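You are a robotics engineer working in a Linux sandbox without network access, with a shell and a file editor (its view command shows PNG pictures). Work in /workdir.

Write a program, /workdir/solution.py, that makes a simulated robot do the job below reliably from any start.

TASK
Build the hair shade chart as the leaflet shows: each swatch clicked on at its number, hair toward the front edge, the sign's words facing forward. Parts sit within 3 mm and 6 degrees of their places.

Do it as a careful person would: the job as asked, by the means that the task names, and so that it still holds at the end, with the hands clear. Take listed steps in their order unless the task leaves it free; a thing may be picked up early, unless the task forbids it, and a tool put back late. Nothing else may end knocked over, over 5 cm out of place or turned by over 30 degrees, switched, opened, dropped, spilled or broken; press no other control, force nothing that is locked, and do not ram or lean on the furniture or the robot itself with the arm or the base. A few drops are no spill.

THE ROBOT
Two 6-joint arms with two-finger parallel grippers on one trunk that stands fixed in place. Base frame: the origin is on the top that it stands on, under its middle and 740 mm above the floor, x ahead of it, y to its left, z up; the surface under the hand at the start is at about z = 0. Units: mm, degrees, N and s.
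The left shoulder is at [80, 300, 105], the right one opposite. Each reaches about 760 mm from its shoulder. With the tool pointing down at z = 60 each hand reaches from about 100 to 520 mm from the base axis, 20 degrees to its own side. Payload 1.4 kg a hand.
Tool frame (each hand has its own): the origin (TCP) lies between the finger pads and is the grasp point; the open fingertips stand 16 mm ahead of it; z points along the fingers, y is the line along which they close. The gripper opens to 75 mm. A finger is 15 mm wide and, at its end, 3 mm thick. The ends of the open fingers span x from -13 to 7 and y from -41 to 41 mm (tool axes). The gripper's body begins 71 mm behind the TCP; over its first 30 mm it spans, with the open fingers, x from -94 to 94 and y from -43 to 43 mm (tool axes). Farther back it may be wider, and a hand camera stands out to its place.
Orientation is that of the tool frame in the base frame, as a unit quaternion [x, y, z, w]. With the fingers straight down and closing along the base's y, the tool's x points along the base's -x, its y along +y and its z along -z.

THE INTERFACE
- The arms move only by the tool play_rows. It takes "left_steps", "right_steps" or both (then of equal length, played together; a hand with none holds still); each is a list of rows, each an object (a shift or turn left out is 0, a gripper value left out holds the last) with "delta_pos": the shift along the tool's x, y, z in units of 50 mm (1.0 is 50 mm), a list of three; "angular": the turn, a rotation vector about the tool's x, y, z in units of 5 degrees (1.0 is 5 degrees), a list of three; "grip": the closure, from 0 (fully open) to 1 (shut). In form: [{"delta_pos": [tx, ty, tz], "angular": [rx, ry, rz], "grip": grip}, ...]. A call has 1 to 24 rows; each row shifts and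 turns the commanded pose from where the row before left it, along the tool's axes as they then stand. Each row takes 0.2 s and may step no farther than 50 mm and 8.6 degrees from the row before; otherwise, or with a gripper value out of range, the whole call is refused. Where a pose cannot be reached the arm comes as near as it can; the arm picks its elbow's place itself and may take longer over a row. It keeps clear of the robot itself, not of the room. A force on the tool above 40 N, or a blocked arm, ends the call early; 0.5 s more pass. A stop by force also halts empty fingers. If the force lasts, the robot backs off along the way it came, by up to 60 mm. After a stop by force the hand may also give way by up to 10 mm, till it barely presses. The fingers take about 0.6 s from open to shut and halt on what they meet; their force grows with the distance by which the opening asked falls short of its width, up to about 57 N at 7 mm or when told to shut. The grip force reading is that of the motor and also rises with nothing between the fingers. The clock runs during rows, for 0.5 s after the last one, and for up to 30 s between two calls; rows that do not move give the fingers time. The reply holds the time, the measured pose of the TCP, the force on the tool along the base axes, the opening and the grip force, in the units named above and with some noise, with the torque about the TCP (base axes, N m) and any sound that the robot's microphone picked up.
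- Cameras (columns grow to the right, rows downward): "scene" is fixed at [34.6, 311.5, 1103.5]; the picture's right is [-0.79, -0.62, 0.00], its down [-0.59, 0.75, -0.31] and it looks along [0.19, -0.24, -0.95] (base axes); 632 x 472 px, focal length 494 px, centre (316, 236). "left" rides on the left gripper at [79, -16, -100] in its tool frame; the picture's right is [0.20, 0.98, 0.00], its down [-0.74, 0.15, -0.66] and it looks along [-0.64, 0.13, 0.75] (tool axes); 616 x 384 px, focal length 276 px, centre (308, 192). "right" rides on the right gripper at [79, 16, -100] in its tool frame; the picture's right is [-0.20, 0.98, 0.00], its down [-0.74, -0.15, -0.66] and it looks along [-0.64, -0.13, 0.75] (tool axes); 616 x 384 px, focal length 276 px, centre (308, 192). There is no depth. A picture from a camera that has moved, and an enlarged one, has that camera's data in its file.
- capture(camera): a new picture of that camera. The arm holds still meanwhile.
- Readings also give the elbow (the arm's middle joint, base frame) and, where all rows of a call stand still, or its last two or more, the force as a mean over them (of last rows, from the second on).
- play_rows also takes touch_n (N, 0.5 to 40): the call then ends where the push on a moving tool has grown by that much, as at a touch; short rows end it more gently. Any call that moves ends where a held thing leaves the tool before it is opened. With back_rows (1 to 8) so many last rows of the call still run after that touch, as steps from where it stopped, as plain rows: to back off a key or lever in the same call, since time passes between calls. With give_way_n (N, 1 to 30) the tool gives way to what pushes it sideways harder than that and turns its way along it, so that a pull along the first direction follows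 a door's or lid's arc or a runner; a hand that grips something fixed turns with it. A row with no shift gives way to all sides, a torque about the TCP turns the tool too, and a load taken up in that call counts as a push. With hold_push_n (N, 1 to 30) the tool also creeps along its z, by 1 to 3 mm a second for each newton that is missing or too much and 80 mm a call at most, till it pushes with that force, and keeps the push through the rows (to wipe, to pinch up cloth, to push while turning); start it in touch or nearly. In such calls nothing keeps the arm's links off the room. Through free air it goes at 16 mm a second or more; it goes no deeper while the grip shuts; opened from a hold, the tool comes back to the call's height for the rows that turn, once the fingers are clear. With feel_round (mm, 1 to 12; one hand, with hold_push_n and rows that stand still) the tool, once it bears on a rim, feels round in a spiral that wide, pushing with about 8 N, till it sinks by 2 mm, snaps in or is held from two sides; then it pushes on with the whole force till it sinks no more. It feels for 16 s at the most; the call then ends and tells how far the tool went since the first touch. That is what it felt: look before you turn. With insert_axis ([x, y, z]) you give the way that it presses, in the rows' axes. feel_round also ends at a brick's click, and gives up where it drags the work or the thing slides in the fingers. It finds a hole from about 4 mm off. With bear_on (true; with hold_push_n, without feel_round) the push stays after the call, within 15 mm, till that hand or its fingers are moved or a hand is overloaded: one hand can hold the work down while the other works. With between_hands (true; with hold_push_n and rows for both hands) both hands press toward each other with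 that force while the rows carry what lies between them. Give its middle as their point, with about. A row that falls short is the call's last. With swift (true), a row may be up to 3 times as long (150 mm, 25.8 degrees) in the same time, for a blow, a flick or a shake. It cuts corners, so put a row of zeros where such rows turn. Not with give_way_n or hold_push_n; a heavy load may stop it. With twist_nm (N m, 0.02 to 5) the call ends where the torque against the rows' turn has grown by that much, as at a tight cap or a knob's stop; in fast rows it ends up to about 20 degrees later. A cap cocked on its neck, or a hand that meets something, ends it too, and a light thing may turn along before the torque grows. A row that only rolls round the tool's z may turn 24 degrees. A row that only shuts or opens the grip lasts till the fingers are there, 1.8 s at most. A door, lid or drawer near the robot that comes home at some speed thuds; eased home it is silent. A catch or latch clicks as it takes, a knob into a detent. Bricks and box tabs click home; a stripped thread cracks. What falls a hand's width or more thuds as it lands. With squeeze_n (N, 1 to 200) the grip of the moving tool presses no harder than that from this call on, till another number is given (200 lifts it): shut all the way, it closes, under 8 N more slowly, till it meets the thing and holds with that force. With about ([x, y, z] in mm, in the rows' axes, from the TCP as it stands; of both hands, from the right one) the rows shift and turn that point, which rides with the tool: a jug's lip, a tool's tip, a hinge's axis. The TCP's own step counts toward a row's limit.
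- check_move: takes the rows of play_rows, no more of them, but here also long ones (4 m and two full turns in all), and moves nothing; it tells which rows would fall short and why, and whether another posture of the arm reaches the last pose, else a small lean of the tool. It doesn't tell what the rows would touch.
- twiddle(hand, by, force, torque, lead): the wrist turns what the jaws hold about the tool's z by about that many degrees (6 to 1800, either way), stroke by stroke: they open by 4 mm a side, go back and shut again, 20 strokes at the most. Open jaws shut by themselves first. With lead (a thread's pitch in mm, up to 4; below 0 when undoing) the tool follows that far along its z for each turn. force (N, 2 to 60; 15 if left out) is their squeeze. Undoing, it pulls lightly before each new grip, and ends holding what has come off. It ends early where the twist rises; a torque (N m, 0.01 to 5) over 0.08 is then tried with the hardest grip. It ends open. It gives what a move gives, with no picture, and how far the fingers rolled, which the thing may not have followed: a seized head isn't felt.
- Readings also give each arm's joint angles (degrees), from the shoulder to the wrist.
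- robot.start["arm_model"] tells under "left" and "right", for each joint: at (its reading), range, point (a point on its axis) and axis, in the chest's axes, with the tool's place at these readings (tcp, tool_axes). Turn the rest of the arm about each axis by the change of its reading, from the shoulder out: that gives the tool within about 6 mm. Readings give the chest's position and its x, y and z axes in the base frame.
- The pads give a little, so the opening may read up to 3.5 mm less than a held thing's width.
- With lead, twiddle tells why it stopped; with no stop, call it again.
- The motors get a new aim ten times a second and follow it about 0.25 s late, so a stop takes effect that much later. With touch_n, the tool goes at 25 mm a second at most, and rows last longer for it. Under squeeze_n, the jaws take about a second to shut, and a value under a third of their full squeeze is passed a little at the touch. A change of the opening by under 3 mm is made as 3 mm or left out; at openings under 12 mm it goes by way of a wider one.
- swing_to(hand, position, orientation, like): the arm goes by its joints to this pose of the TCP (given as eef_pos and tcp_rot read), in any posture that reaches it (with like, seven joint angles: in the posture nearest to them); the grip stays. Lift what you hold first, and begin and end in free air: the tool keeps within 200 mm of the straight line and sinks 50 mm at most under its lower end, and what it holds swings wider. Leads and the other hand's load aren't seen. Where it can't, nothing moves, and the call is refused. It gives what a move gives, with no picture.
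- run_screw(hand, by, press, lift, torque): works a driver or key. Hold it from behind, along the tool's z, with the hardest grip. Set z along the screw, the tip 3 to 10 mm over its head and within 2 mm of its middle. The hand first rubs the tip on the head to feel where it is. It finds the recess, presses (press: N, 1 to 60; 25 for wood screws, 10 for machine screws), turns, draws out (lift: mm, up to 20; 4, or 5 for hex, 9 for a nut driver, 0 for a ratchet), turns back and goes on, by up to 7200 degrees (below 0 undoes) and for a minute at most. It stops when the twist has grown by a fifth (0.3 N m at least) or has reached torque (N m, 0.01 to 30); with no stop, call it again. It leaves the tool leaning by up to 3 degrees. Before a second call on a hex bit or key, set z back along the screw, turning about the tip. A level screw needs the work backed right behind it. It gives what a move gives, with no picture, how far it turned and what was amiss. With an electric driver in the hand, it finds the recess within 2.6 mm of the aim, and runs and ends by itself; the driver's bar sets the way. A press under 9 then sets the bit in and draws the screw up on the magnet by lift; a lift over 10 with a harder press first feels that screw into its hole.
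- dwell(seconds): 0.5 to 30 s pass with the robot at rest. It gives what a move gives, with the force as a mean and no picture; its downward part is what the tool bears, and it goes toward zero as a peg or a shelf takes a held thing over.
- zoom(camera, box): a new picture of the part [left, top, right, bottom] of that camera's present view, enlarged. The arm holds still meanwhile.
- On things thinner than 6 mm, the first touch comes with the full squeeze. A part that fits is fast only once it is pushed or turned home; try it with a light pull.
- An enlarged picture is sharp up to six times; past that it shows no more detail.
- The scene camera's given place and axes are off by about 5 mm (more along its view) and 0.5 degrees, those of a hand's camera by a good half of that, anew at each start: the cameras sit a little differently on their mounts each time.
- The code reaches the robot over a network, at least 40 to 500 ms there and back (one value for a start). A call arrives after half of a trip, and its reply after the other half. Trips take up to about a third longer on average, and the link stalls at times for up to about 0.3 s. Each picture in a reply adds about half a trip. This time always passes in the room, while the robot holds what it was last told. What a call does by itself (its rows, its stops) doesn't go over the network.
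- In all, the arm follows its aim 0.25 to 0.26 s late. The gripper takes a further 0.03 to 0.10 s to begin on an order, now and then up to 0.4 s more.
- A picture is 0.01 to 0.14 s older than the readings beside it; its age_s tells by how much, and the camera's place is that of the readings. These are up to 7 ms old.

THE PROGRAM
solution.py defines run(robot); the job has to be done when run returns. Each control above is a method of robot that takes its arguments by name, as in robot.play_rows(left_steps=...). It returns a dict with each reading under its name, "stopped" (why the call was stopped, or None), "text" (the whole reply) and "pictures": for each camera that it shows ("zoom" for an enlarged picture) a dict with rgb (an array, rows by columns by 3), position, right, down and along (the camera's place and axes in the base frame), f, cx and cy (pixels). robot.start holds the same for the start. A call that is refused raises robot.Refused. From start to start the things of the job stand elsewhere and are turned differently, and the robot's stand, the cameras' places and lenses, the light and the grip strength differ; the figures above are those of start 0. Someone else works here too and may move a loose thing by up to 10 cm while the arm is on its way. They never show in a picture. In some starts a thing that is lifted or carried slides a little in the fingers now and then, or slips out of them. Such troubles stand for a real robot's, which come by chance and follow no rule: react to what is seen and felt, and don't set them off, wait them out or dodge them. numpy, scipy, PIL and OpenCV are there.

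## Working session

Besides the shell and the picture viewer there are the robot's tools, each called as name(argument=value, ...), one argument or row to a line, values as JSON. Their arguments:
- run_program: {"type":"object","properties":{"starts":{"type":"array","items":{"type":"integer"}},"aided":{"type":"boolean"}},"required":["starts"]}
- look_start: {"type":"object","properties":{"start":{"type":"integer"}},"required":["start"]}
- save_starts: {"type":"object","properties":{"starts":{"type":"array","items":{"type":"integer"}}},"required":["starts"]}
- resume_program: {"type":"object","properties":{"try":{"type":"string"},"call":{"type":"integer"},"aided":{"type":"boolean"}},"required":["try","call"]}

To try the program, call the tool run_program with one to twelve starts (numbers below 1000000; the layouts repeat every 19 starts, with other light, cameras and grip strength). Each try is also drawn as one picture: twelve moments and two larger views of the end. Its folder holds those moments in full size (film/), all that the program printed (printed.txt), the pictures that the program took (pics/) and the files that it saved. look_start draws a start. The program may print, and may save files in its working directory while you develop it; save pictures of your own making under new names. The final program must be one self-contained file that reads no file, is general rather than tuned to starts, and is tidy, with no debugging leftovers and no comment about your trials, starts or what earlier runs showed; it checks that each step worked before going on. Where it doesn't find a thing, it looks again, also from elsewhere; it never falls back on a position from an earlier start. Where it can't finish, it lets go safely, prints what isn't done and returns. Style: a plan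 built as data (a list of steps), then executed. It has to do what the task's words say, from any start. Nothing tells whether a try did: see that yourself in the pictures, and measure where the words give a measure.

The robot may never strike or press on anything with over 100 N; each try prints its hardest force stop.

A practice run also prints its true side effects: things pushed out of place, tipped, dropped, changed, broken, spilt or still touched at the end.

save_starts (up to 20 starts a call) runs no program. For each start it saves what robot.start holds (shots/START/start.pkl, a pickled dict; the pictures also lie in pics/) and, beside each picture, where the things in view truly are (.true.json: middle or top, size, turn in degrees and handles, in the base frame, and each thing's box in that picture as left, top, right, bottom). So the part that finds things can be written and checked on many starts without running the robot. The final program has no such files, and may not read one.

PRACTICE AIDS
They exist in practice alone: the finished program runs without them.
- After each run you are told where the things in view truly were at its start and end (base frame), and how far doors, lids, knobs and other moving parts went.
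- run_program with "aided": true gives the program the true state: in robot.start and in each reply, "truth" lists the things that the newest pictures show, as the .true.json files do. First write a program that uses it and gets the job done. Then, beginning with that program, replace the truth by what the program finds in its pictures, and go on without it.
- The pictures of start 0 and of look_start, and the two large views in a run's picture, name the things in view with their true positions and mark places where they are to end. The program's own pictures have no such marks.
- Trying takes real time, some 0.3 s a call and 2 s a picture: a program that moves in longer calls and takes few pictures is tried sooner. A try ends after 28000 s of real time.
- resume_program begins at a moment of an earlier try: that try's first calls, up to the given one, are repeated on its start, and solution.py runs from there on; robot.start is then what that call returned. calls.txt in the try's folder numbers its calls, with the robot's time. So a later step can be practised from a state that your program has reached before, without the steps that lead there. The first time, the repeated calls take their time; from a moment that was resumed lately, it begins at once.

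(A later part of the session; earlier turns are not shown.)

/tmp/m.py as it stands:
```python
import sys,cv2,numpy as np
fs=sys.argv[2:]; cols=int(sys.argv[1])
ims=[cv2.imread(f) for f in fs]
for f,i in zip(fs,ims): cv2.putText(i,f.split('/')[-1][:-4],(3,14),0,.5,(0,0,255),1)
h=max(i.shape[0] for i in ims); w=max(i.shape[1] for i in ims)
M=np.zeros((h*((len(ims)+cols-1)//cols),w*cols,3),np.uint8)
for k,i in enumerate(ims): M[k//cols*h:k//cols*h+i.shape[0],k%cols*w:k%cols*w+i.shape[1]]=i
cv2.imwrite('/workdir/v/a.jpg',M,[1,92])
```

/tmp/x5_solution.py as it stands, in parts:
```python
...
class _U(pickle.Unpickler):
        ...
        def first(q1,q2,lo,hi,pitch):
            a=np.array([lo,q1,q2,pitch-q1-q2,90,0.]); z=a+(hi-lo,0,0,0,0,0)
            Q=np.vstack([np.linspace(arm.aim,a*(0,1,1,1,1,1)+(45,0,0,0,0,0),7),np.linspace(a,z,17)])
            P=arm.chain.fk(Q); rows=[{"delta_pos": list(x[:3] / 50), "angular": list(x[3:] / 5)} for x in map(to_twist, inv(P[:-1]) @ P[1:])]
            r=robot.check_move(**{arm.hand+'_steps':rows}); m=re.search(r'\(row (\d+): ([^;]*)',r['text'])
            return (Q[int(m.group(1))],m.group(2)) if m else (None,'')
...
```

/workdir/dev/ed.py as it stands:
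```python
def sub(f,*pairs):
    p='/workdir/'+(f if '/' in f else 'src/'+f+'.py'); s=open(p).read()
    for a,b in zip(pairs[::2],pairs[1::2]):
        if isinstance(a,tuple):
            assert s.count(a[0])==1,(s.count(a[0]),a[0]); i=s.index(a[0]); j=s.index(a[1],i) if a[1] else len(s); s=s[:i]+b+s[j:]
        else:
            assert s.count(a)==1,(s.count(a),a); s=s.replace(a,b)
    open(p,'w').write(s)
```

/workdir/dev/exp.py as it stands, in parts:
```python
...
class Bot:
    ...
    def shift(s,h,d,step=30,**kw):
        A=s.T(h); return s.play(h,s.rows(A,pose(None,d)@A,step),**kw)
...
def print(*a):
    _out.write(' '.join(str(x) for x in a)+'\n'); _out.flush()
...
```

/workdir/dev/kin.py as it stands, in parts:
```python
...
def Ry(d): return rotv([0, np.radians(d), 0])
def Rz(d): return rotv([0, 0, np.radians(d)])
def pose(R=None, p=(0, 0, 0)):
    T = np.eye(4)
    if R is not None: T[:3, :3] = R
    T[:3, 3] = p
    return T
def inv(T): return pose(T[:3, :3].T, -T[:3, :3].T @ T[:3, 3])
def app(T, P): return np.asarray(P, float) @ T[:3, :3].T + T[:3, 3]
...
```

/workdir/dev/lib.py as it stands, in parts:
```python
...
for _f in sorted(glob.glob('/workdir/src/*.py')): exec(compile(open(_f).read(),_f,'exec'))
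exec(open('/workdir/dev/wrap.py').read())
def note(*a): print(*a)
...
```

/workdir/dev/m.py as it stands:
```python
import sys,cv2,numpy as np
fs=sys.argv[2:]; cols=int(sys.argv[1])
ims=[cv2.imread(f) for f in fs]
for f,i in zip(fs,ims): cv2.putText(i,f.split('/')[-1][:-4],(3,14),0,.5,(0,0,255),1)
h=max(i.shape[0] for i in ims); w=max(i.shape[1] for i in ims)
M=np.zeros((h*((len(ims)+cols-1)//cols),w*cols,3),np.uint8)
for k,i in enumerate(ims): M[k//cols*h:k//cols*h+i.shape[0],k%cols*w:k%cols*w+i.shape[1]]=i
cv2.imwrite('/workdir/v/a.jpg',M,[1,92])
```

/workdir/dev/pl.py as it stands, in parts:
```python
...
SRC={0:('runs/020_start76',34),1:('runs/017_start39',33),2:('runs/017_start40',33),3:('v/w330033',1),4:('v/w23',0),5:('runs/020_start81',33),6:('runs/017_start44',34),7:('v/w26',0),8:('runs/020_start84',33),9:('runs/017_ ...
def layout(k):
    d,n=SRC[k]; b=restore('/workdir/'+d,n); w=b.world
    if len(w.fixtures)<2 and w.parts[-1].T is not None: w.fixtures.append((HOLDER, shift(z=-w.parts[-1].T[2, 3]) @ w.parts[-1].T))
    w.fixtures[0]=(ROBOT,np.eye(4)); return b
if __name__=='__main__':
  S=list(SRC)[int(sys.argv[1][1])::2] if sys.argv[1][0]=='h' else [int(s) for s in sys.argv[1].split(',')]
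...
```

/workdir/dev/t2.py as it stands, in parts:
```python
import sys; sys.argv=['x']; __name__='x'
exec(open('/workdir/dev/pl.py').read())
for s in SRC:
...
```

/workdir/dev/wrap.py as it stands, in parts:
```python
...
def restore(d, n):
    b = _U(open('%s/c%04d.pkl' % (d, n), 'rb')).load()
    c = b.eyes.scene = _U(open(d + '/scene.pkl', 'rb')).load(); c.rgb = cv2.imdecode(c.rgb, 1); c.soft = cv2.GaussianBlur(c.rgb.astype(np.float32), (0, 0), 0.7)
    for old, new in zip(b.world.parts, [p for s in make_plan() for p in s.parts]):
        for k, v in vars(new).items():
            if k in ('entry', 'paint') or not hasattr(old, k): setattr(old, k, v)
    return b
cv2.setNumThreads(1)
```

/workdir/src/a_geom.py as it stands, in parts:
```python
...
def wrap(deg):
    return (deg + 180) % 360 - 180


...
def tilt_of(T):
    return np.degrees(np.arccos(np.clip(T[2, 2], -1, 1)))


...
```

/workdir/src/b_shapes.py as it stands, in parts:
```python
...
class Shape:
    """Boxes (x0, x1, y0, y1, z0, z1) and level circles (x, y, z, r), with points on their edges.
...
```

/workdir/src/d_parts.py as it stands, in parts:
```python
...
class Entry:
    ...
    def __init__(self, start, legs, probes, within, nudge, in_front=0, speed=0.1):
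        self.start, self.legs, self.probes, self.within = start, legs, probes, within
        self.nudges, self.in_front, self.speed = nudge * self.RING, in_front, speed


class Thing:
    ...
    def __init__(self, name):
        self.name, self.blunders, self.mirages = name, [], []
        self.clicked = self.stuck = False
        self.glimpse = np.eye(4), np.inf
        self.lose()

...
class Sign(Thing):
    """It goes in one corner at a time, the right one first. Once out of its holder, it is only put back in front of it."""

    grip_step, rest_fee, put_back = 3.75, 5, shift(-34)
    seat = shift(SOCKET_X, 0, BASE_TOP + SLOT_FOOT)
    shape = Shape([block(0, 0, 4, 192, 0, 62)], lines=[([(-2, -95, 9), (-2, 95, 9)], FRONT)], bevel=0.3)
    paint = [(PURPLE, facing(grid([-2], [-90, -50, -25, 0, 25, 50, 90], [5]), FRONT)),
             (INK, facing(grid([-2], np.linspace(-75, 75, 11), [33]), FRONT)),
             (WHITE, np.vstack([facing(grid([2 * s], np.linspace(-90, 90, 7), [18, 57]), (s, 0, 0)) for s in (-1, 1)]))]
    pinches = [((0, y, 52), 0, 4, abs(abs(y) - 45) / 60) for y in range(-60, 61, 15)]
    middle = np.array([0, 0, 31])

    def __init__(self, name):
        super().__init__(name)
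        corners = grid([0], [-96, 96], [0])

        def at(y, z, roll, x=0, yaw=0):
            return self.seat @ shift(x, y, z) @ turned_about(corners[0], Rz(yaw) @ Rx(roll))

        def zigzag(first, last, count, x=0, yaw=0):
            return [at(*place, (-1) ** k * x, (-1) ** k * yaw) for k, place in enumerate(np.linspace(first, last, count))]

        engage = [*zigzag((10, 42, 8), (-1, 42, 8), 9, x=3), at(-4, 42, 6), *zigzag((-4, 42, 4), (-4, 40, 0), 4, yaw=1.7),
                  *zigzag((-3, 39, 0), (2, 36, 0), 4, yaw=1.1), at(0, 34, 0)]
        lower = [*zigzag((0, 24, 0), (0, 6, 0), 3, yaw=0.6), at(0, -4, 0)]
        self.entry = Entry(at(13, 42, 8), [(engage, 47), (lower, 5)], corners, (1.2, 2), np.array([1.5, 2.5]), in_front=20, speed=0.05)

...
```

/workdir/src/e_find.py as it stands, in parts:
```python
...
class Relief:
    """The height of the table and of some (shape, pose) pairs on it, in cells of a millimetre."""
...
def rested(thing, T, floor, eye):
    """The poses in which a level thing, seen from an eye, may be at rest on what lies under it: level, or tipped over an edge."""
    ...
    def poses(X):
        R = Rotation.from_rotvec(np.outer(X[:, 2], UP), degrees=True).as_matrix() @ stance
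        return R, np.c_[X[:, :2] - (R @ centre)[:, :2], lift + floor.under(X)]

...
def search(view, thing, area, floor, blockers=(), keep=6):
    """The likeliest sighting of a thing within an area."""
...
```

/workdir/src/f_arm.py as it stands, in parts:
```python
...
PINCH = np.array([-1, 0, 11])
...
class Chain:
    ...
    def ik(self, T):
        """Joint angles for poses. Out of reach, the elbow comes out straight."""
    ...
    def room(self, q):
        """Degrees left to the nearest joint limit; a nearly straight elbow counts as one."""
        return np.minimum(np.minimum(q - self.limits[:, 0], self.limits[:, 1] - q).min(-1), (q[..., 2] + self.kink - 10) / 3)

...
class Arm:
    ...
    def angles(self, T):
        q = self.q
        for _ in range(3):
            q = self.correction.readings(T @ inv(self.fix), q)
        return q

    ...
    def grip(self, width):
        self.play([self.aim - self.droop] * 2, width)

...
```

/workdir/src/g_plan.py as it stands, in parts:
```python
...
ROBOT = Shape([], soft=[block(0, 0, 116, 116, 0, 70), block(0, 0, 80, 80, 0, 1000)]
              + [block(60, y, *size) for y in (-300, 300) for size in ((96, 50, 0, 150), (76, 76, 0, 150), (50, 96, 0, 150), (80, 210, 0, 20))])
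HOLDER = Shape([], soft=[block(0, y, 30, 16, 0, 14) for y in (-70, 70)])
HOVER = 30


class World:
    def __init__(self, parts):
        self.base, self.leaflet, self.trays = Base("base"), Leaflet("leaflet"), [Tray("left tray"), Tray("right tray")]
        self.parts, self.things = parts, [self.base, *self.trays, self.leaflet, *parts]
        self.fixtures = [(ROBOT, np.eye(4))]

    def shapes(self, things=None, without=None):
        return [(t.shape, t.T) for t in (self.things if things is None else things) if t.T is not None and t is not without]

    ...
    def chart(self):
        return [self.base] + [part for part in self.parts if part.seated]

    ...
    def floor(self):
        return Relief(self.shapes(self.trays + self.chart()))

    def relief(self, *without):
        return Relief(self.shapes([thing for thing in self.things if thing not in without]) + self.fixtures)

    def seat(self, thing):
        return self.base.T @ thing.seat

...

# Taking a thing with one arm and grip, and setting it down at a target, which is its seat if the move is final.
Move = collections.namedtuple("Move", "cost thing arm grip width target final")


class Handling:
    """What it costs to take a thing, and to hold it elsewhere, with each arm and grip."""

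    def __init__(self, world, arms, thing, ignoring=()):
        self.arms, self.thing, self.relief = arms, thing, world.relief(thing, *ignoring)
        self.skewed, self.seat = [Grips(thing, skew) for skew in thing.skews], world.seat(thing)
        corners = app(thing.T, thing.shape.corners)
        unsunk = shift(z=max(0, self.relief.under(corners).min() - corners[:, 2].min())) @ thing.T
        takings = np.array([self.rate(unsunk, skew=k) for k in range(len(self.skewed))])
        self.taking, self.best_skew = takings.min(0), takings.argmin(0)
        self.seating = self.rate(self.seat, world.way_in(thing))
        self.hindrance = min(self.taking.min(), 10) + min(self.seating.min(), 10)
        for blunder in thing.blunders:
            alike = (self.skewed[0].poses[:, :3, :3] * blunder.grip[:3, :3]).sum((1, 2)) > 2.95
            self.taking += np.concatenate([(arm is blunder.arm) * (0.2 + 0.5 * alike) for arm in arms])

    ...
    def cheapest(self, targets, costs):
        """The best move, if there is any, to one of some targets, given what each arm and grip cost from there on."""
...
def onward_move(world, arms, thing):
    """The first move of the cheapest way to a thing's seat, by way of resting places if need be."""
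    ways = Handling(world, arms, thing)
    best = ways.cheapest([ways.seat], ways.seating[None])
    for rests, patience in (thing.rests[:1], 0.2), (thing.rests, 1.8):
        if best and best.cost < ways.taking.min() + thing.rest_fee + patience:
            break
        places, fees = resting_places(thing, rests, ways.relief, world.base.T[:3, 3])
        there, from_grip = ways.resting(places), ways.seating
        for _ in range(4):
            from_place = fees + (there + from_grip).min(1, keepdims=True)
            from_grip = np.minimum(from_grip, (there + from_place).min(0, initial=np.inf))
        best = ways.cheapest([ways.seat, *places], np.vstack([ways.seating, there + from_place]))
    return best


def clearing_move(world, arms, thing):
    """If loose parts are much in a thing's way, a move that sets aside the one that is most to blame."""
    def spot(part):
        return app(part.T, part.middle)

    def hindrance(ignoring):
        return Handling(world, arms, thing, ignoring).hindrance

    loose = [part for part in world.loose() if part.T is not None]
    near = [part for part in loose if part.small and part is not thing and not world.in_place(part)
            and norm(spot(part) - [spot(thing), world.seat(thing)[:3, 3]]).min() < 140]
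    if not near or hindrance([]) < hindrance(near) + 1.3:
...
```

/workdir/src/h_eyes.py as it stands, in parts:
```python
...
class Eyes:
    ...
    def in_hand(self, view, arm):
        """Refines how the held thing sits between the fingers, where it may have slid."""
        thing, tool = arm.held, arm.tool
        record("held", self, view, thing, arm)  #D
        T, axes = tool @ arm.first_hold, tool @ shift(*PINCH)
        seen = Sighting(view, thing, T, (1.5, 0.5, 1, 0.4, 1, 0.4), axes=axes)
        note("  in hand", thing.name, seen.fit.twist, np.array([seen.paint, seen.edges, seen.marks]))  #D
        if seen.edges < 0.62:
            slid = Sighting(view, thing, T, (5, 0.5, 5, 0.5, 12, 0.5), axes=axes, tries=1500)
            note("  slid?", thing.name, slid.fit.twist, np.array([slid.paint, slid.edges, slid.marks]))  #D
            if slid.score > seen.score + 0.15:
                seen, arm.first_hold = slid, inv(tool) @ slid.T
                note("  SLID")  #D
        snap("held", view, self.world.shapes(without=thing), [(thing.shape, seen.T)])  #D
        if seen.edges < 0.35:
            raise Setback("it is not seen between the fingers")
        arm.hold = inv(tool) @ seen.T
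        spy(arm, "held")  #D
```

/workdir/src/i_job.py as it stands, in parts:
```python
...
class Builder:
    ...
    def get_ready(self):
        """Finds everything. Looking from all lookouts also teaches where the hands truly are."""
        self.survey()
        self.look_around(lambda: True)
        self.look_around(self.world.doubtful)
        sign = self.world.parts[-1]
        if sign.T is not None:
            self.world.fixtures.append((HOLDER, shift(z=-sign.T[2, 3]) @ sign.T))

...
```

```bash
cd /workdir && python dev/m.py 3 runs/024_start91/my/0119_zoom.png runs/024_start91/my/0131_zoom.png runs/024_start91/my/0133_zoom.png runs/024_start102/my/0116_zoom.png runs/024_start102/my/0136_zoom.png runs/024_start102/my/0138_zoom.png; grep -E "^(13[0-5]) " runs/024_start91/out.txt | cut -c1-200
```

```text
132 397   DOWN [[-0.92 -0.8 5.76] [-1.39 -0.84 8.85]] [ 0.3 -2.1 2. ]
133 397 TRIAL 2 [ 1.59 2.92 -1.38 1.03 0.24] FAIL [[ 1.51 3.27 33.47] [ 0.32 3.21 36.08]] [[ 0.75 3.16 3.54] [-0.53 3. 10.08]]
134 403    settle [ 1.4 -0.53 -1.99 -0.11 -0.01 -0.3 ] [-0.05 0.13 0.34 -0.33 -0.07 0.19] [ 0.09 -0.36 -0.32 0.04 -0.37 -0.03]
135 403   look right True [ 0.92 0.31 0.26 0.12 -0.18 -0.08] sigma [1.41 1.17 1.28 0.32 0.31 0.31] 0.6 415
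135 403   in hand sign [ 0.24 -0.15 -0.26 -0.28 0.09 -0.01] [0.42 0.79 0. ]
135 403   aim [[-0.16 1. 2.42] [-1.31 0.9 2.8 ]][ WARN:0@0.017] global loadsave.cpp:275 findDecoder imread_('runs/024_start91/my/0131_zoom.png'): can't open/read file: check file path/integrity
[ WARN:0@0.034] global loadsave.cpp:275 findDecoder imread_('runs/024_start102/my/0136_zoom.png'): can't open/read file: check file path/integrity
Traceback (most recent call last):
  File "/workdir/dev/m.py", line 5, in <module>
    h=max(i.shape[0] for i in ims); w=max(i.shape[1] for i in ims)
  File "/workdir/dev/m.py", line 5, in <genexpr>
    h=max(i.shape[0] for i in ims); w=max(i.shape[1] for i in ims)
          ^^^^^^^
AttributeError: 'NoneType' object has no attribute 'shape'
```

View /workdir/v/a.jpg

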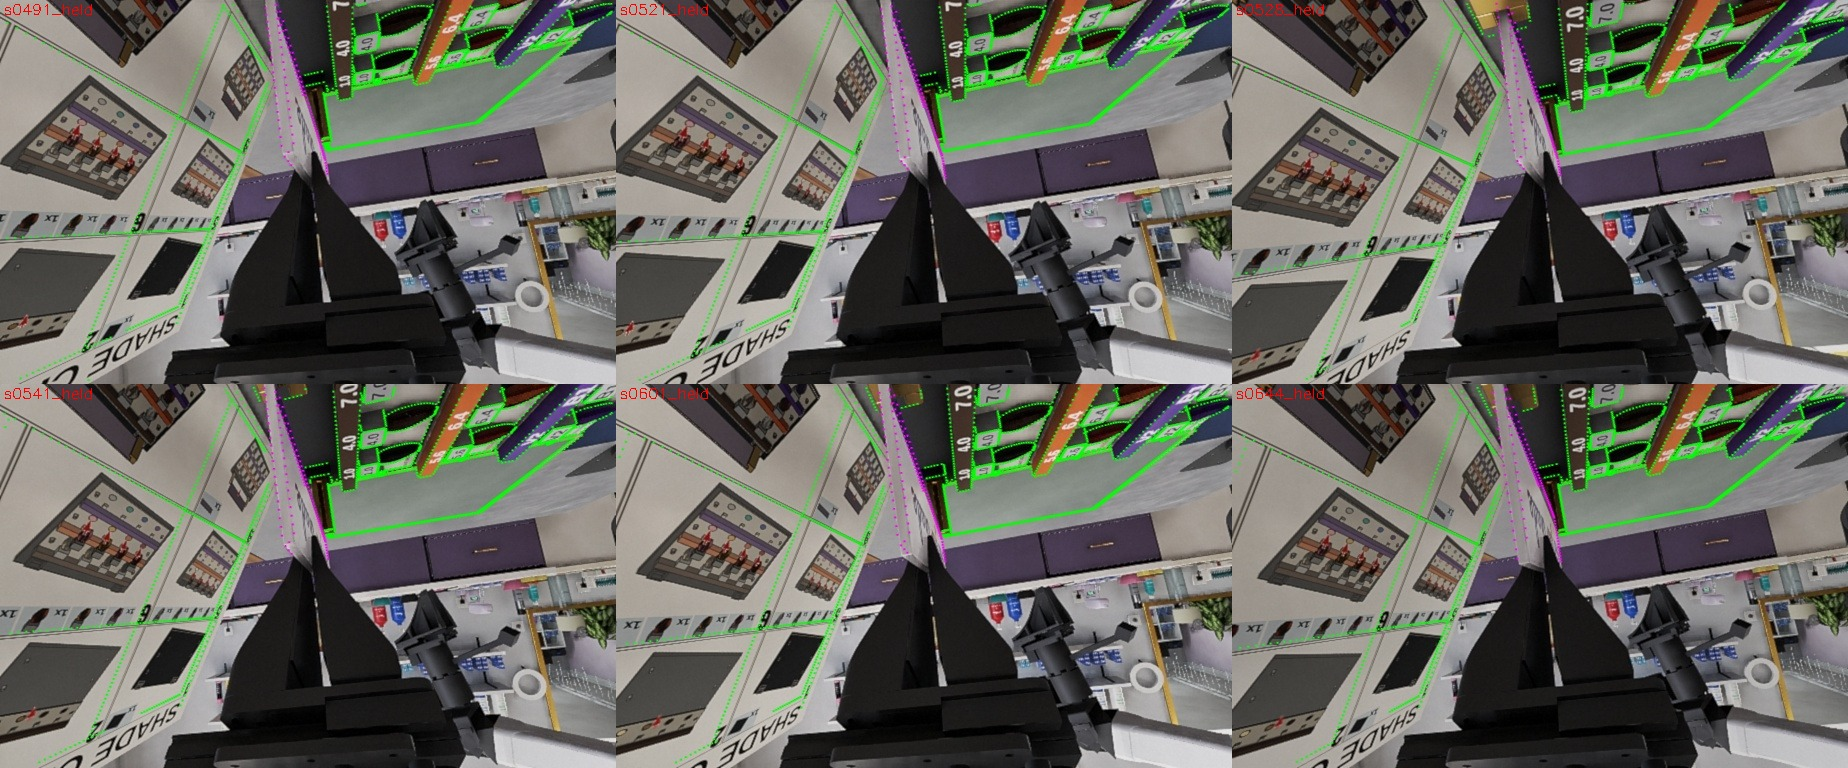

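```bash
cd /workdir && python dev/m.py 3 runs/024_start91/my/0119_zoom.png runs/024_start91/my/01[23]?_zoom.png runs/024_start102/my/0116_zoom.png runs/024_start102/my/013?_zoom.png
```

```text
(no output)
```

View /workdir/v/a.jpg

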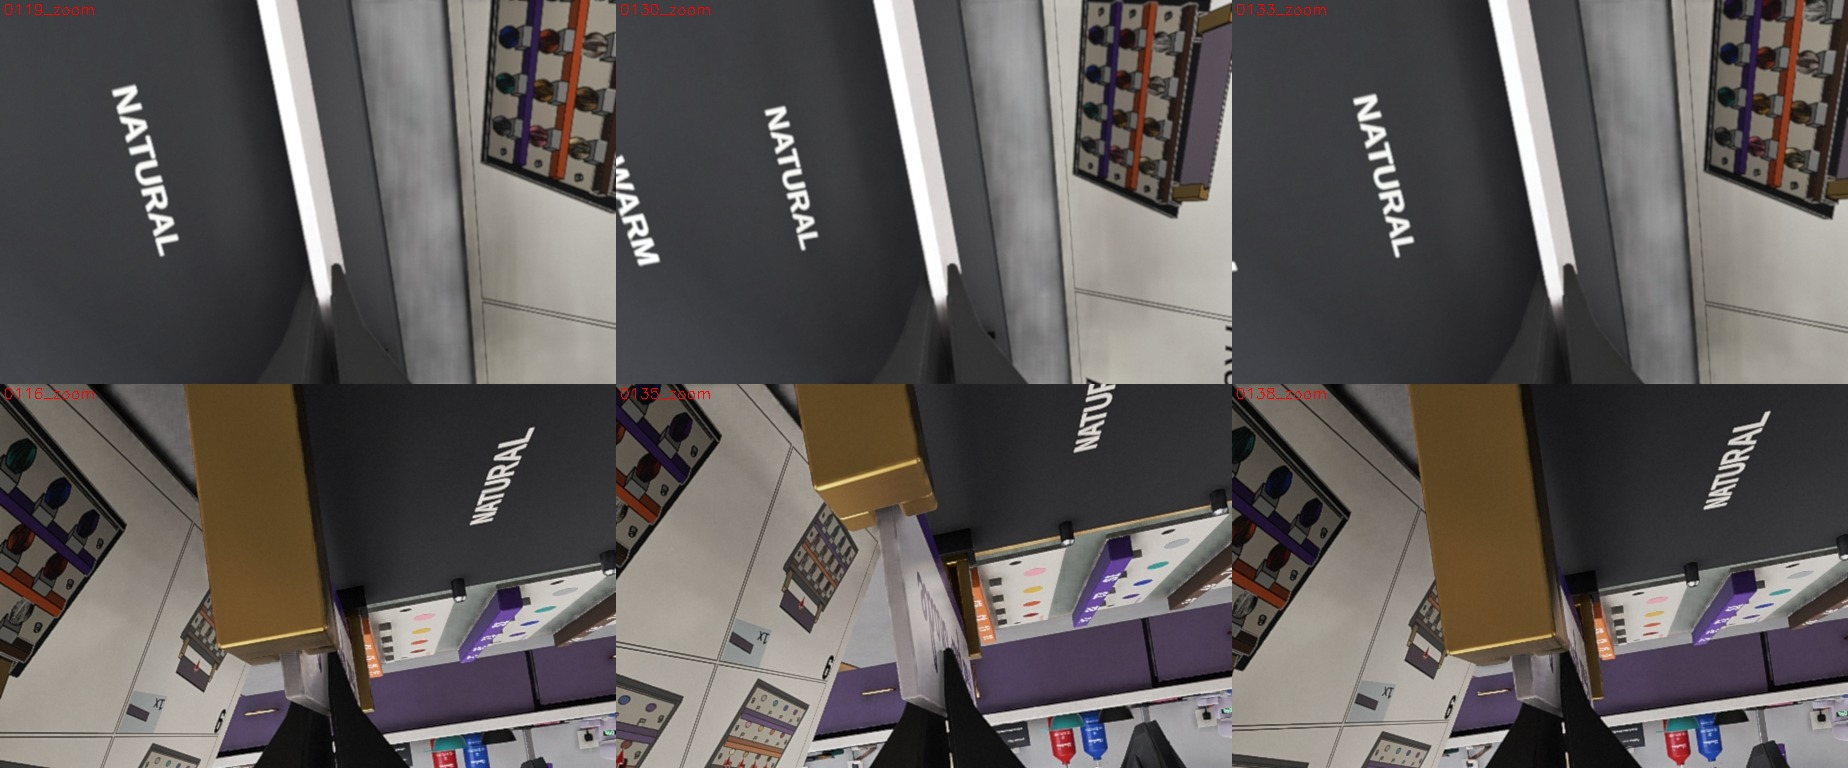

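```bash
cd /workdir && cat > /tmp/a.py <<'E'
import glob,re,numpy as np
np.set_printoptions(precision=2,suppress=True,linewidth=200)
rows=[];tot={}
for f in sorted(glob.glob('/workdir/runs/02[0234]*/out.txt')):
    L=open(f).read().split('\n')
    for a,b in zip(L,L[1:]):
        if 'in hand' in a:
            k=re.search('swatch|post|sign|strip',a).group(); tot[k]=tot.get(k,0)+1
        if 'slid?' in b:
            A=[np.array(x.split(),float) for x in re.findall(r'\[([^\]]*)\]',a)]; B=[np.array(x.split(),float) for x in re.findall(r'\[([^\]]*)\]',b)]
            d=(B[1]-A[1])@[1,1,.5]; rows.append((k,d,f.split('/')[3],a.split()[0],A,B))
print(tot,{k:sum(r[0]==k for r in rows) for k in tot})
for r in sorted(rows,key=lambda r:(r[0],-r[1])):
    if r[1]>0.06: print(r[0],'%.2f'%r[1],r[2],r[3],r[4][0][[0,2,4]],r[4][1],r[5][0][[0,2,4]],r[5][1])
E
python /tmp/a.py; grep -h "left the tool" -A0 runs/02[0-3]*/out.txt | grep SETBACK | wc -l; for f in runs/01[07]*/out.txt runs/02[0-3]*/out.txt; do echo $f $(awk '/CHECKPOINT/{c=$5" "$6} /SETBACK.*left the tool/{print c";"} /SLID/{print "slid "c";"}' $f); done | awk 'NF>1'
```

```text
{'strip': 107, 'swatch': 513, 'post': 131, 'sign': 155} {'strip': 0, 'swatch': 2, 'post': 12, 'sign': 69}
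post 0.19 023_start101 484 [-0.29  0.25 -0.14] [0.53 0.55 0.35] [-5.36  8.5   3.76] [0.65 0.66 0.27]
post 0.18 023_start101 540 [-0.3   0.08  0.04] [0.5  0.5  0.35] [-4.47  5.02  4.01] [0.58 0.61 0.34]
post 0.14 020_start76 498 [ 0.03  1.03 -0.25] [0.5  0.53 0.09] [-2.27  0.62  3.58] [0.49 0.56 0.33]
post 0.12 024_start102 50 [-0.69  0.29 -0.57] [0.48 0.59 0.09] [-3.25  4.17  0.95] [0.5  0.65 0.17]
sign 0.20 023_start102 644 [ 1.13 -0.22  1.71] [0.31 0.51 0.  ] [-0.39 -3.09  9.85] [0.35 0.67 0.  ]
sign 0.13 023_start60 569 [-0.04 -1.25  1.07] [0.3 0.6 0. ] [ 0.07 -1.4   3.86] [0.31 0.72 0.  ]
sign 0.11 023_start60 573 [ 0.7  -0.31 -0.29] [0.32 0.61 0.  ] [0.05 0.67 3.52] [0.31 0.73 0.  ]
sign 0.10 020_start84 583 [-1.54  0.98  0.75] [0.41 0.56 0.  ] [-1.82  2.14  0.88] [0.42 0.65 0.  ]
sign 0.08 020_start87 681 [-2.97  0.47  0.73] [0.37 0.55 0.  ] [-3.94  2.17  0.88] [0.37 0.63 0.  ]
sign 0.08 023_start60 587 [ 0.48 -0.55  0.43] [0.33 0.5  0.  ] [ 0.04 -0.84  4.59] [0.34 0.57 0.  ]
sign 0.07 022_start94 568 [-0.28  0.84  0.26] [0.35 0.61 0.  ] [-1.33  2.89  0.48] [0.35 0.68 0.  ]
sign 0.07 022_start94 572 [-0.77  1.18  0.11] [0.39 0.6  0.  ] [-1.22  3.08  0.65] [0.39 0.67 0.  ]
sign 0.07 023_start60 578 [ 0.85 -0.38  0.18] [0.33 0.58 0.  ] [0.06 0.42 3.47] [0.35 0.63 0.  ]
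7
runs/010_start2/out.txt picked real;
runs/017_start32/out.txt swatch V2; slid swatch T3; slid left post;
runs/017_start39/out.txt right post;
runs/020_start80/out.txt fashion strip;
runs/022_start90/out.txt sign real;
runs/023_start101/out.txt slid right post; slid right post;
runs/023_start102/out.txt slid sign real;
runs/023_start105/out.txt swatch 6.4; sign real;
runs/023_start60/out.txt natural strip; fashion strip; left post;
```

```bash
cd /workdir && cp -r src keep/src_024 && cat > /tmp/e.py <<'E'
exec(open('/workdir/dev/ed.py').read())
sub('d_parts',
'''    """It goes in one corner at a time, the right one first. Once out of its holder, it is only put back in front of it."""
''','''    """It goes in one end at a time, the right one first, rubbing to and fro on the post till the slot takes it.

    Lying flat, it can only be taken by its edges, and must be passed upright to the other hand.
    """
''',
"    pinches = [((0, y, 52), 0, 4, abs(abs(y) - 45) / 60) for y in range(-60, 61, 15)]\n",
'''    pinches = ([((0, y, 52), 0, 4, abs(abs(y) - 45) / 60) for y in range(-60, 61, 15)]
               + [((x, y, 31), 2, 62, abs(y) / 200) for x in (-5.5, 5.5) for y in range(-50, 51, 25)])
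''',
"(lower, 5)]","(lower, 7)]")
sub('g_plan',
"HOVER = 30\n", '''GRIPPER = Shape([], soft=[(-45, 25, -50, 50, -25, 25), (-70, 25, -65, 65, -70, -25), (-100, 112, -62, 62, -260, -70)])
HOVER = 30
''',
"# Taking a thing with one arm and grip, and setting it down at a target, which is its seat if the move is final.\n",
"# Taking a thing with one arm and grip, and setting it down at a target, which is its seat if the move is final.\n# With no target, the thing is passed to the other hand.\n",
"    def __init__(self, world, arms, thing, ignoring=()):\n        self.arms, self.thing, self.relief = arms, thing, world.relief(thing, *ignoring)",
"    def __init__(self, world, arms, thing, ignoring=()):\n        self.arms, self.thing, self.relief = arms, thing, world.relief(thing, *ignoring)",
"        self.fixtures = [(ROBOT, np.eye(4))]\n", "        self.holder, self.giver = [], []\n",
"Relief(self.shapes(self.trays + self.chart()))", "Relief(self.shapes(self.trays + self.chart()) + self.holder * bool(self.parts[-1].blunders))",
" + self.fixtures)", " + [(ROBOT, np.eye(4))] + self.holder + self.giver)",
"        best = ways.cheapest([ways.seat, *places], np.vstack([ways.seating, there + from_place]))\n    return best\n",
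'''        best = ways.cheapest([ways.seat, *places], np.vstack([ways.seating, there + from_place]))
    return best or (ways.cheapest([None], np.zeros((1, 1))) if isinstance(thing, Sign) else None)


def offering(world, giver, taker):
    """The tool's pose, level and across the table, at which a held thing stands upright and is best taken on to its seat."""
    thing, side, options = giver.held, giver.chain.side, []
    for y, yaw, roll in itertools.product((40, 100), range(55, 146, 15), (90, -90)):
        tool = pose(Rz(side * yaw) @ Ry(90) @ Rz(roll), (290, side * y, 135))
        thing.T, world.giver = tool @ giver.hold, [(GRIPPER, tool)]
        if tilt_of(thing.T) < 20 and giver.chain.room(np.array([giver.angles(tool @ shift(z=z)) for z in (0, -WITHDRAWAL)])).min() > 3:
            ways = Handling(world, [taker], thing)
            options.append(((ways.taking + ways.seating).min() + abs(yaw - 90) / 100, tool))
    return min(options, key=lambda option: option[0], default=(np.inf, None))
''',
"HOVER = 30\n","HOVER, WITHDRAWAL = 30, 70\n")
sub('i_job', "            self.world.fixtures.append((HOLDER, shift(z=-sign.T[2, 3]) @ sign.T))", "            self.world.holder = [(HOLDER, shift(z=-sign.T[2, 3]) @ sign.T)]")
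sub('h_eyes', "slid.score > seen.score + 0.15", "slid.score > seen.score + (0.15 if thing.small else 0.09)")
sub('dev/wrap.py', "    return b\n", "    w = b.world\n    if not hasattr(w, 'holder'): w.holder, w.giver = w.fixtures[1:], []\n    return b\n")
sub('dev/pl.py', ("    if len(w.fixtures)<2","if __name__"), "    if not w.holder and w.parts[-1].T is not None: w.holder=[(HOLDER, shift(z=-w.parts[-1].T[2, 3]) @ w.parts[-1].T)]\n    return b\n")
E
python /tmp/e.py; cat > dev/t15.py <<'E'
import sys; sys.argv=['x']; __name__='x'
exec(open('/workdir/dev/pl.py').read())
rng=np.random.default_rng(0)
for s in SRC:
    b=layout(s); w=b.world; t=w.parts[-1]
    for p in w.parts[:-1]: p.T=w.seat(p); p.seated=True
    T0=t.T
    for face in (90,-90):
        T=pose(Rz(rng.normal()*25)@Ry(face)); c=T0[:3,3]+(rng.uniform(-80,60),rng.uniform(-20,250)*(rng.random()<.4),0); T[:3,3]=c-app(T,t.middle); T[2,3]=8
        F=Relief(w.shapes(w.trays+w.chart()[:-2])+w.holder)
        t.T=rested(t,T,F,c+(0,0,1000))[-1]
        t0=time.time(); m=onward_move(w,b.arms,t)
        if m is None: print(s,face,c,'NONE',tilt_of(t.T)); continue
        g=m.arm; g.held=t; g.hold=inv(m.grip); k=[a for a in b.arms if a is not g][0]; t1=time.time()
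        cost,tool=offering(w,g,k); out=''
        if cost<99:
            t.T=tool@g.hold; w.giver=[(GRIPPER,tool)]; H=Handling(w,[k],t); m2=H.cheapest([H.seat],H.seating[None])
            out=' '.join(map(str,(tool[:3,3],round(np.degrees(np.arctan2(tool[1,2],tool[0,2]))),g.angles(tool).round(),'|',m2.grip[:3,2],app(m2.grip,PINCH),k.angles(t.T@m2.grip).round(),k.angles(H.seat@m2.grip).round())))
        print(s,face,c[:2].round(),g.hand,round(m.cost,1),m.grip[:3,2],app(m.grip,PINCH),'|',round(cost,1),' '.join(out.split()),'%.1f %.1fs'%(t1-t0,time.time()-t1)); w.giver=[]; g.held=None
E
python dev/t15.py
```

```text
0 90 [ 422. -240.] right 0.0 [0.99 0.13 0.  ] [-5.5  0.  31. ] | 1.8 [290. 100. 135.] 100 [ 43. 21. 143. -73. 32. -90.] | [ 0. -0.5 -0.87] [ 0. 60. 52.] [ 75. -17. 120. 71. 119. -105.] [ 7. 33. 80. 64. 60. 99.] 6.7 2.0s
0 -90 [ 512. -232.] right 0.0 [-0.98  0.2   0.  ] [ 5.5  0.  31. ] | inf  6.7 2.0s
1 90 [521.09   7.07   5.9 ] NONE 90.0
1 -90 [395. -16.] right 0.0 [-0.99  0.13  0.  ] [ 5.5  0.  31. ] | inf  7.1 2.1s
2 90 [ 477. -244.] right 0.0 [0.98 0.2  0.  ] [-5.5  0.  31. ] | 2.0 [290. 100. 135.] 100 [ 49. 19. 145. -77. 38. -89.] | [ 0. -0.5 -0.87] [ 0. 60. 52.] [ 75. -23. 124. 72. 119. -109.] [ 6. 31. 82. 65. 61. 98.] 7.1 1.9s
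2 -90 [ 418. -244.] right 0.0 [-0.97 -0.26  0.  ] [ 5.5  0.  31. ] | inf  7.2 1.7s
3 90 [ 450. -250.] right 0.0 [ 0.99 -0.13  0.  ] [-5.5  0.  31. ] | 1.3 [290. 100. 135.] 85 [ 43. 27. 132. -70. 47. 86.] | [ 0. -0.44 -0.9 ] [ 0. 45. 52.] [ 71. -20. 120. 71. 114. -110.] [ 7. 31. 81. 64. 63. 94.] 7.5 2.5s
3 -90 [488. -84.] right 0.0 [-0.95  0.32  0.  ] [-5.5  0.  31. ] | inf  7.5 2.2s
4 90 [ 491. -117.] right 0.0 [0.97 0.26 0.  ] [-5.5  0.  31. ] | inf  7.0 1.6s
4 -90 [515.  -7.] right 1.9 [-0.71  0.71  0.  ] [  5.5 -50.   31. ] | inf  7.0 1.9s
5 90 [ 432. -104.] right 0.0 [0.98 0.2  0.  ] [-5.5  0.  31. ] | 1.8 [290. 100. 135.] 100 [ 46. 21. 142. -74. 35. -89.] | [ 0. -0.5 -0.87] [ 0. 60. 52.] [ 78. -21. 123. 70. 121. -107.] [ 9. 32. 81. 62. 62. 98.] 6.8 1.9s
5 -90 [ 512. -245.] right 0.0 [-0.97  0.26  0.  ] [ 5.5  0.  31. ] | inf  6.8 2.0s
6 90 [518. -50.] left 4.6 [ 0.83 -0.56  0.  ] [-5.5 50.  31. ] | 1.5 [290. -40. 135.] -85 [ 46. 11. 159. -79. 52. -87.] | [ 0. 0.66 -0.75] [ 0. -45. 52.] [ 57. -36. 127. 48. 102. 15.] [ 30. 39. 63. 54. 55. -54.] 7.5 2.2s
6 -90 [ 410. -172.] right 0.0 [-0.98  0.2   0.  ] [ 5.5  0.  31. ] | inf  7.1 2.0s
7 90 [ 509. -206.] right 0.9 [ 1.   -0.07  0.  ] [-5.5 50.  31. ] | inf  7.0 2.3s
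7 -90 [ 426. -249.] right 0.0 [-0.98 -0.2   0.  ] [ 5.5  0.  31. ] | inf  7.0 2.2s
8 90 [ 481. -248.] right 0.0 [0.97 0.26 0.  ] [-5.5  0.  31. ] | 2.2 [290. 100. 135.] 100 [ 46. 22. 140. -73. 36. -88.] | [ 0. -0.61 -0.79] [ 0. 60. 52.] [ 80. -29. 131. 65. 125. -108.] [ 6. 36. 79. 62. 51. 95.] 6.5 2.5s
8 -90 [ 402. -248.] right 0.0 [-0.98 -0.2   0.  ] [ 5.5  0.  31. ] | inf  6.6 2.2s
9 90 [ 475. -188.] right 0.0 [0.98 0.2  0.  ] [-5.5  0.  31. ] | 1.1 [290. 40. 135.] 100 [ 38. 14. 154. -81. 28. -86.] | [ 0. -0.5 -0.87] [ 0. 60. 52.] [ 65. -5. 101. 68. 116. 57.] [ 15. 21. 87. 64. 61. -77.] 7.3 1.7s
9 -90 [ 481. -188.] right 0.0 [-0.98 -0.2   0.  ] [ 5.5  0.  31. ] | inf  7.5 1.5s
10 90 [ 453. -244.] right 0.0 [ 0.98 -0.2   0.  ] [-5.5  0.  31. ] | 2.8 [290. 40. 135.] 70 [ 40. 15. 152. -80. 61. 92.] | [ 0. -0.79 -0.61] [ 0. 45. 52.] [ 65. -17. 121. 43. 130. 42.] [ 11. 36. 73. 60. 38. -73.] 7.2 2.5s
10 -90 [ 486. -244.] right 0.0 [-0.98 -0.2   0.  ] [ 5.5  0.  31. ] | inf  7.3 1.7s
11 90 [ 471. -250.] right 0.0 [ 0.97 -0.26  0.  ] [-5.5  0.  31. ] | 1.1 [290. 40. 135.] 85 [ 33. 23. 139. -75. 36. 90.] | [ 0. -0.66 -0.75] [ 0. 45. 52.] [ 64. -1. 99. 68. 131. 68.] [ 17. 29. 78. 58. 54. -67.] 7.5 2.6s
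11 -90 [ 490. -250.] right 0.0 [-0.97  0.26  0.  ] [ 5.5  0.  31. ] | inf  7.5 2.3s
12 90 [ 536. -288.] right 0.1 [ 1.   -0.07  0.  ] [-5.5  0.  31. ] | 1.9 [290. 100. 135.] 85 [ 54. 18. 148. -75. 59. -90.] | [ 0. -0.5 -0.87] [ 0. 60. 52.] [ 76. -22. 123. 70. 119. -107.] [ 13. 34. 77. 61. 61. 105.] 7.3 2.0s
12 -90 [ 432. -288.] right 0.0 [-0.98  0.2   0.  ] [ 5.5  0.  31. ] | inf  7.2 1.9s
13 90 [ 459. -287.] right 0.0 [0.97 0.26 0.  ] [-5.5  0.  31. ] | 2.3 [290. 100. 135.] 100 [ 47. 21. 142. -75. 36. -95.] | [ 0. -0.71 -0.71] [ 0. 60. 52.] [ 60. -25. 122. 57. 123. 47.] [ 17. 32. 77. 58. 45. -66.] 6.3 1.9s
13 -90 [ 486. -141.] right 0.1 [-0.9   0.44  0.  ] [ 5.5  0.  31. ] | inf  6.3 1.9s
14 90 [ 391. -287.] right 0.0 [ 0.97 -0.26  0.  ] [-5.5  0.  31. ] | 7.3 [290. 100. 135.] 85 [ 43. 23. 137. -76. 49. 92.] | [ 0. -0.79 -0.61] [ 0. 45. 52.] [ 66. -14. 117. 63. 139. 69.] [ 16. 38. 71. 56. 39. -65.] 6.7 1.6s
14 -90 [398. -79.] right 0.0 [-1.    0.07  0.  ] [ 5.5  0.  31. ] | inf  7.0 1.3s
16 90 [ 435. -281.] right 0.0 [ 0.98 -0.2   0.  ] [-5.5  0.  31. ] | 1.3 [290. 40. 135.] 85 [ 33. 20. 144. -74. 38. 90.] | [ 0. -0.66 -0.75] [ 0. 45. 52.] [ 68. -2. 101. 68. 129. 70.] [ 21. 31. 75. 58. 51. -66.] 5.9 2.2s
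16 -90 [409. -61.] right 0.1 [-0.98  0.2   0.  ] [ 5.5 25.  31. ] | inf  5.9 1.9s
17 90 [ 480. -244.] right 0.0 [0.98 0.2  0.  ] [-5.5  0.  31. ] | 2.6 [290. 100. 135.] 100 [ 48. 20. 144. -75. 39. -87.] | [ 0. -0.61 -0.79] [ 0. 60. 52.] [ 81. -25. 129. 69. 126. -102.] [ 5. 37. 77. 66. 52. 93.] 7.3 2.2s
17 -90 [ 438. -244.] right 0.0 [-0.98  0.2   0.  ] [ 5.5  0.  31. ] | inf  7.2 1.9s
18 90 [ 527. -242.] right 0.1 [0.9  0.44 0.  ] [-5.5  0.  31. ] | 2.1 [290. 100. 135.] 100 [ 48. 19. 145. -78. 37. -87.] | [ 0. -0.61 -0.79] [ 0. 60. 52.] [ 58. -29. 121. 57. 115. 29.] [ 14. 31. 74. 63. 55. -78.] 7.5 1.4s
18 -90 [ 511. -242.] right 0.0 [-0.99  0.13  0.  ] [ 5.5  0.  31. ] | inf  7.3 1.6s
```

```bash
cd /workdir && cat > /tmp/a.py <<'E'
import sys; sys.argv=['x']; __name__='x'
exec(open('/workdir/dev/pl.py').read())
b=layout(0); w=b.world; t=w.parts[-1]
for p in w.parts[:-1]: p.T=w.seat(p); p.seated=True
T0=t.T
T=pose(Ry(-90)); c=T0[:3,3]+(-60,0,0); T[:3,3]=c-app(T,t.middle); T[2,3]=8; t.T=T
H=Handling(w,b.arms,t); m=H.cheapest([None],np.zeros((1,1))); g=m.arm; g.held=t; g.hold=inv(m.grip); k=b.arms[0]
for y, yaw, roll in itertools.product((40, 100), range(40, 146, 15), (90, -90)):
    tool = pose(Rz(yaw) @ Ry(90) @ Rz(roll), (290,y, 135)); t.T,w.giver=tool@g.hold,[(GRIPPER,tool)]
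    if tilt_of(t.T)<20:
        H=Handling(w,[k],t); ok=np.flatnonzero(np.isfinite(H.seating)); G=H.skewed[0].poses[ok]; Q=k.chain.ik(t.T@G); r=k.chain.room(Q)
        print(y,yaw,g.angles(tool).round(),g.angles(tool@shift(z=-70)).round(),H.taking.min().round(1),(H.taking+H.seating).min(),Q[r.argmax()].round(),k.chain.ik(H.seat@G[r.argmax()]).round())
E
python /tmp/a.py
```

```text
40 40 [ 52.   9. 161. -79. 100.  90.] [ 57.  -4. 176. -80. 106.  90.] 0.1 inf [ 45.  64.  14. 128.  89.   2.] [ 7. 30. 82. 64. 64. 99.]
40 55 [ 42.  11. 159. -78.  75.  90.] [ 37.  -1. 174. -81.  70.  90.] 0.1 inf [ 40.  64.  14. 128.  85.  11.] [ 7. 30. 82. 64. 64. 99.]
40 70 [ 34.  16. 152. -76.  52.  90.] [ 24.   7. 164. -80.  42.  90.] 0.1 inf [ 39.  48.  40. 120.  77.  23.] [ 18.  33.  79.  57.  62. 112.]
40 85 [ 30.  21. 143. -73.  33.  90.] [ 18.  16. 151. -77.  21.  90.] 0.1 inf [ 36.  41.  49. 111.  74.  35.] [ 17.  33.  78.  61.  65. 111.]
40 100 [ 28.  27. 132. -68.  16.  90.] [ 17.  26. 136. -72.   5.  92.] 0.9 inf [ 33.  32.  63. 102.  70.  48.] [ 17.  33.  78.  61.  65. 111.]
40 115 [ 29.  35. 120. -67.   2.  94.] [ 19.  60.  68. 145.   4. -93.] inf inf [32. 24. 77. 93. 63. 62.] [ 18.  33.  79.  57.  62. 112.]
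40 130 [ 31.  74.  41. 158.   7. -92.] [ 22.  87.  14. 171.  16. -91.] inf inf [28. 18. 87. 85. 57. 73.] [ 15.  32.  83.  54.  58. 109.]
40 145 [ 33.  87.  14. 171.  19. -91.] [ 26.  87.  14. 171.  26. -91.] 7.3 inf [ 21.  11. 102.  73.  45.  81.] [ 10.  31.  91.  47.  46. 106.]
100 40 [ 59.  17. 150. -75. 108.  90.] [ 66.   7. 165. -80. 114.  90.] 0.1 inf [ 39.  42.  47. 117.  91.  -3.] [ 17.  33.  78.  61.  65. 111.]
100 55 [ 51.  18. 148. -74.  84.  90.] [ 49.   7. 165. -80.  83.  90.] 0.1 inf [ 35.  40.  50. 115.  87.   7.] [ 17.  33.  78.  61.  65. 111.]
100 70 [ 43.  21. 143. -72.  61.  90.] [ 36.  12. 157. -78.  54.  90.] 0.1 inf [ 32.  37.  57. 112.  82.  17.] [ 17.  33.  78.  61.  65. 111.]
100 85 [ 38.  26. 134. -69.  41.  90.] [ 29.  20. 145. -74.  32.  90.] 0.1 inf [ 28.  31.  65. 107.  77.  28.] [ 17.  33.  78.  61.  65. 111.]
100 100 [ 36.  32. 123. -64.  24.  90.] [ 26.  28. 130. -68.  14.  90.] 0.4 inf [ 25.  25.  73. 101.  73.  40.] [ 17.  33.  78.  61.  65. 111.]
100 115 [ 36.  39. 111. -59.   9.  91.] [ 26.  39. 113. -70.  -1.  99.] inf inf [17. 26. 73. 99. 70. 46.] [ 11.  31.  81.  62.  64. 104.]
100 130 [ 37.  88.  14. 174.   1. -95.] [ 28.  87.  14. 172.   9. -92.] inf inf [ 9. 22. 82. 96. 62. 52.] [  7.  30.  85.  59.  57. 100.]
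100 145 [ 39.  87.  14. 171.  14. -91.] [ 32.  87.  14. 171.  21. -91.] 7.3 inf [  12.    8.   91.   94.   50. -110.] [ 11.  29.  79.  61.  50. -73.]
```

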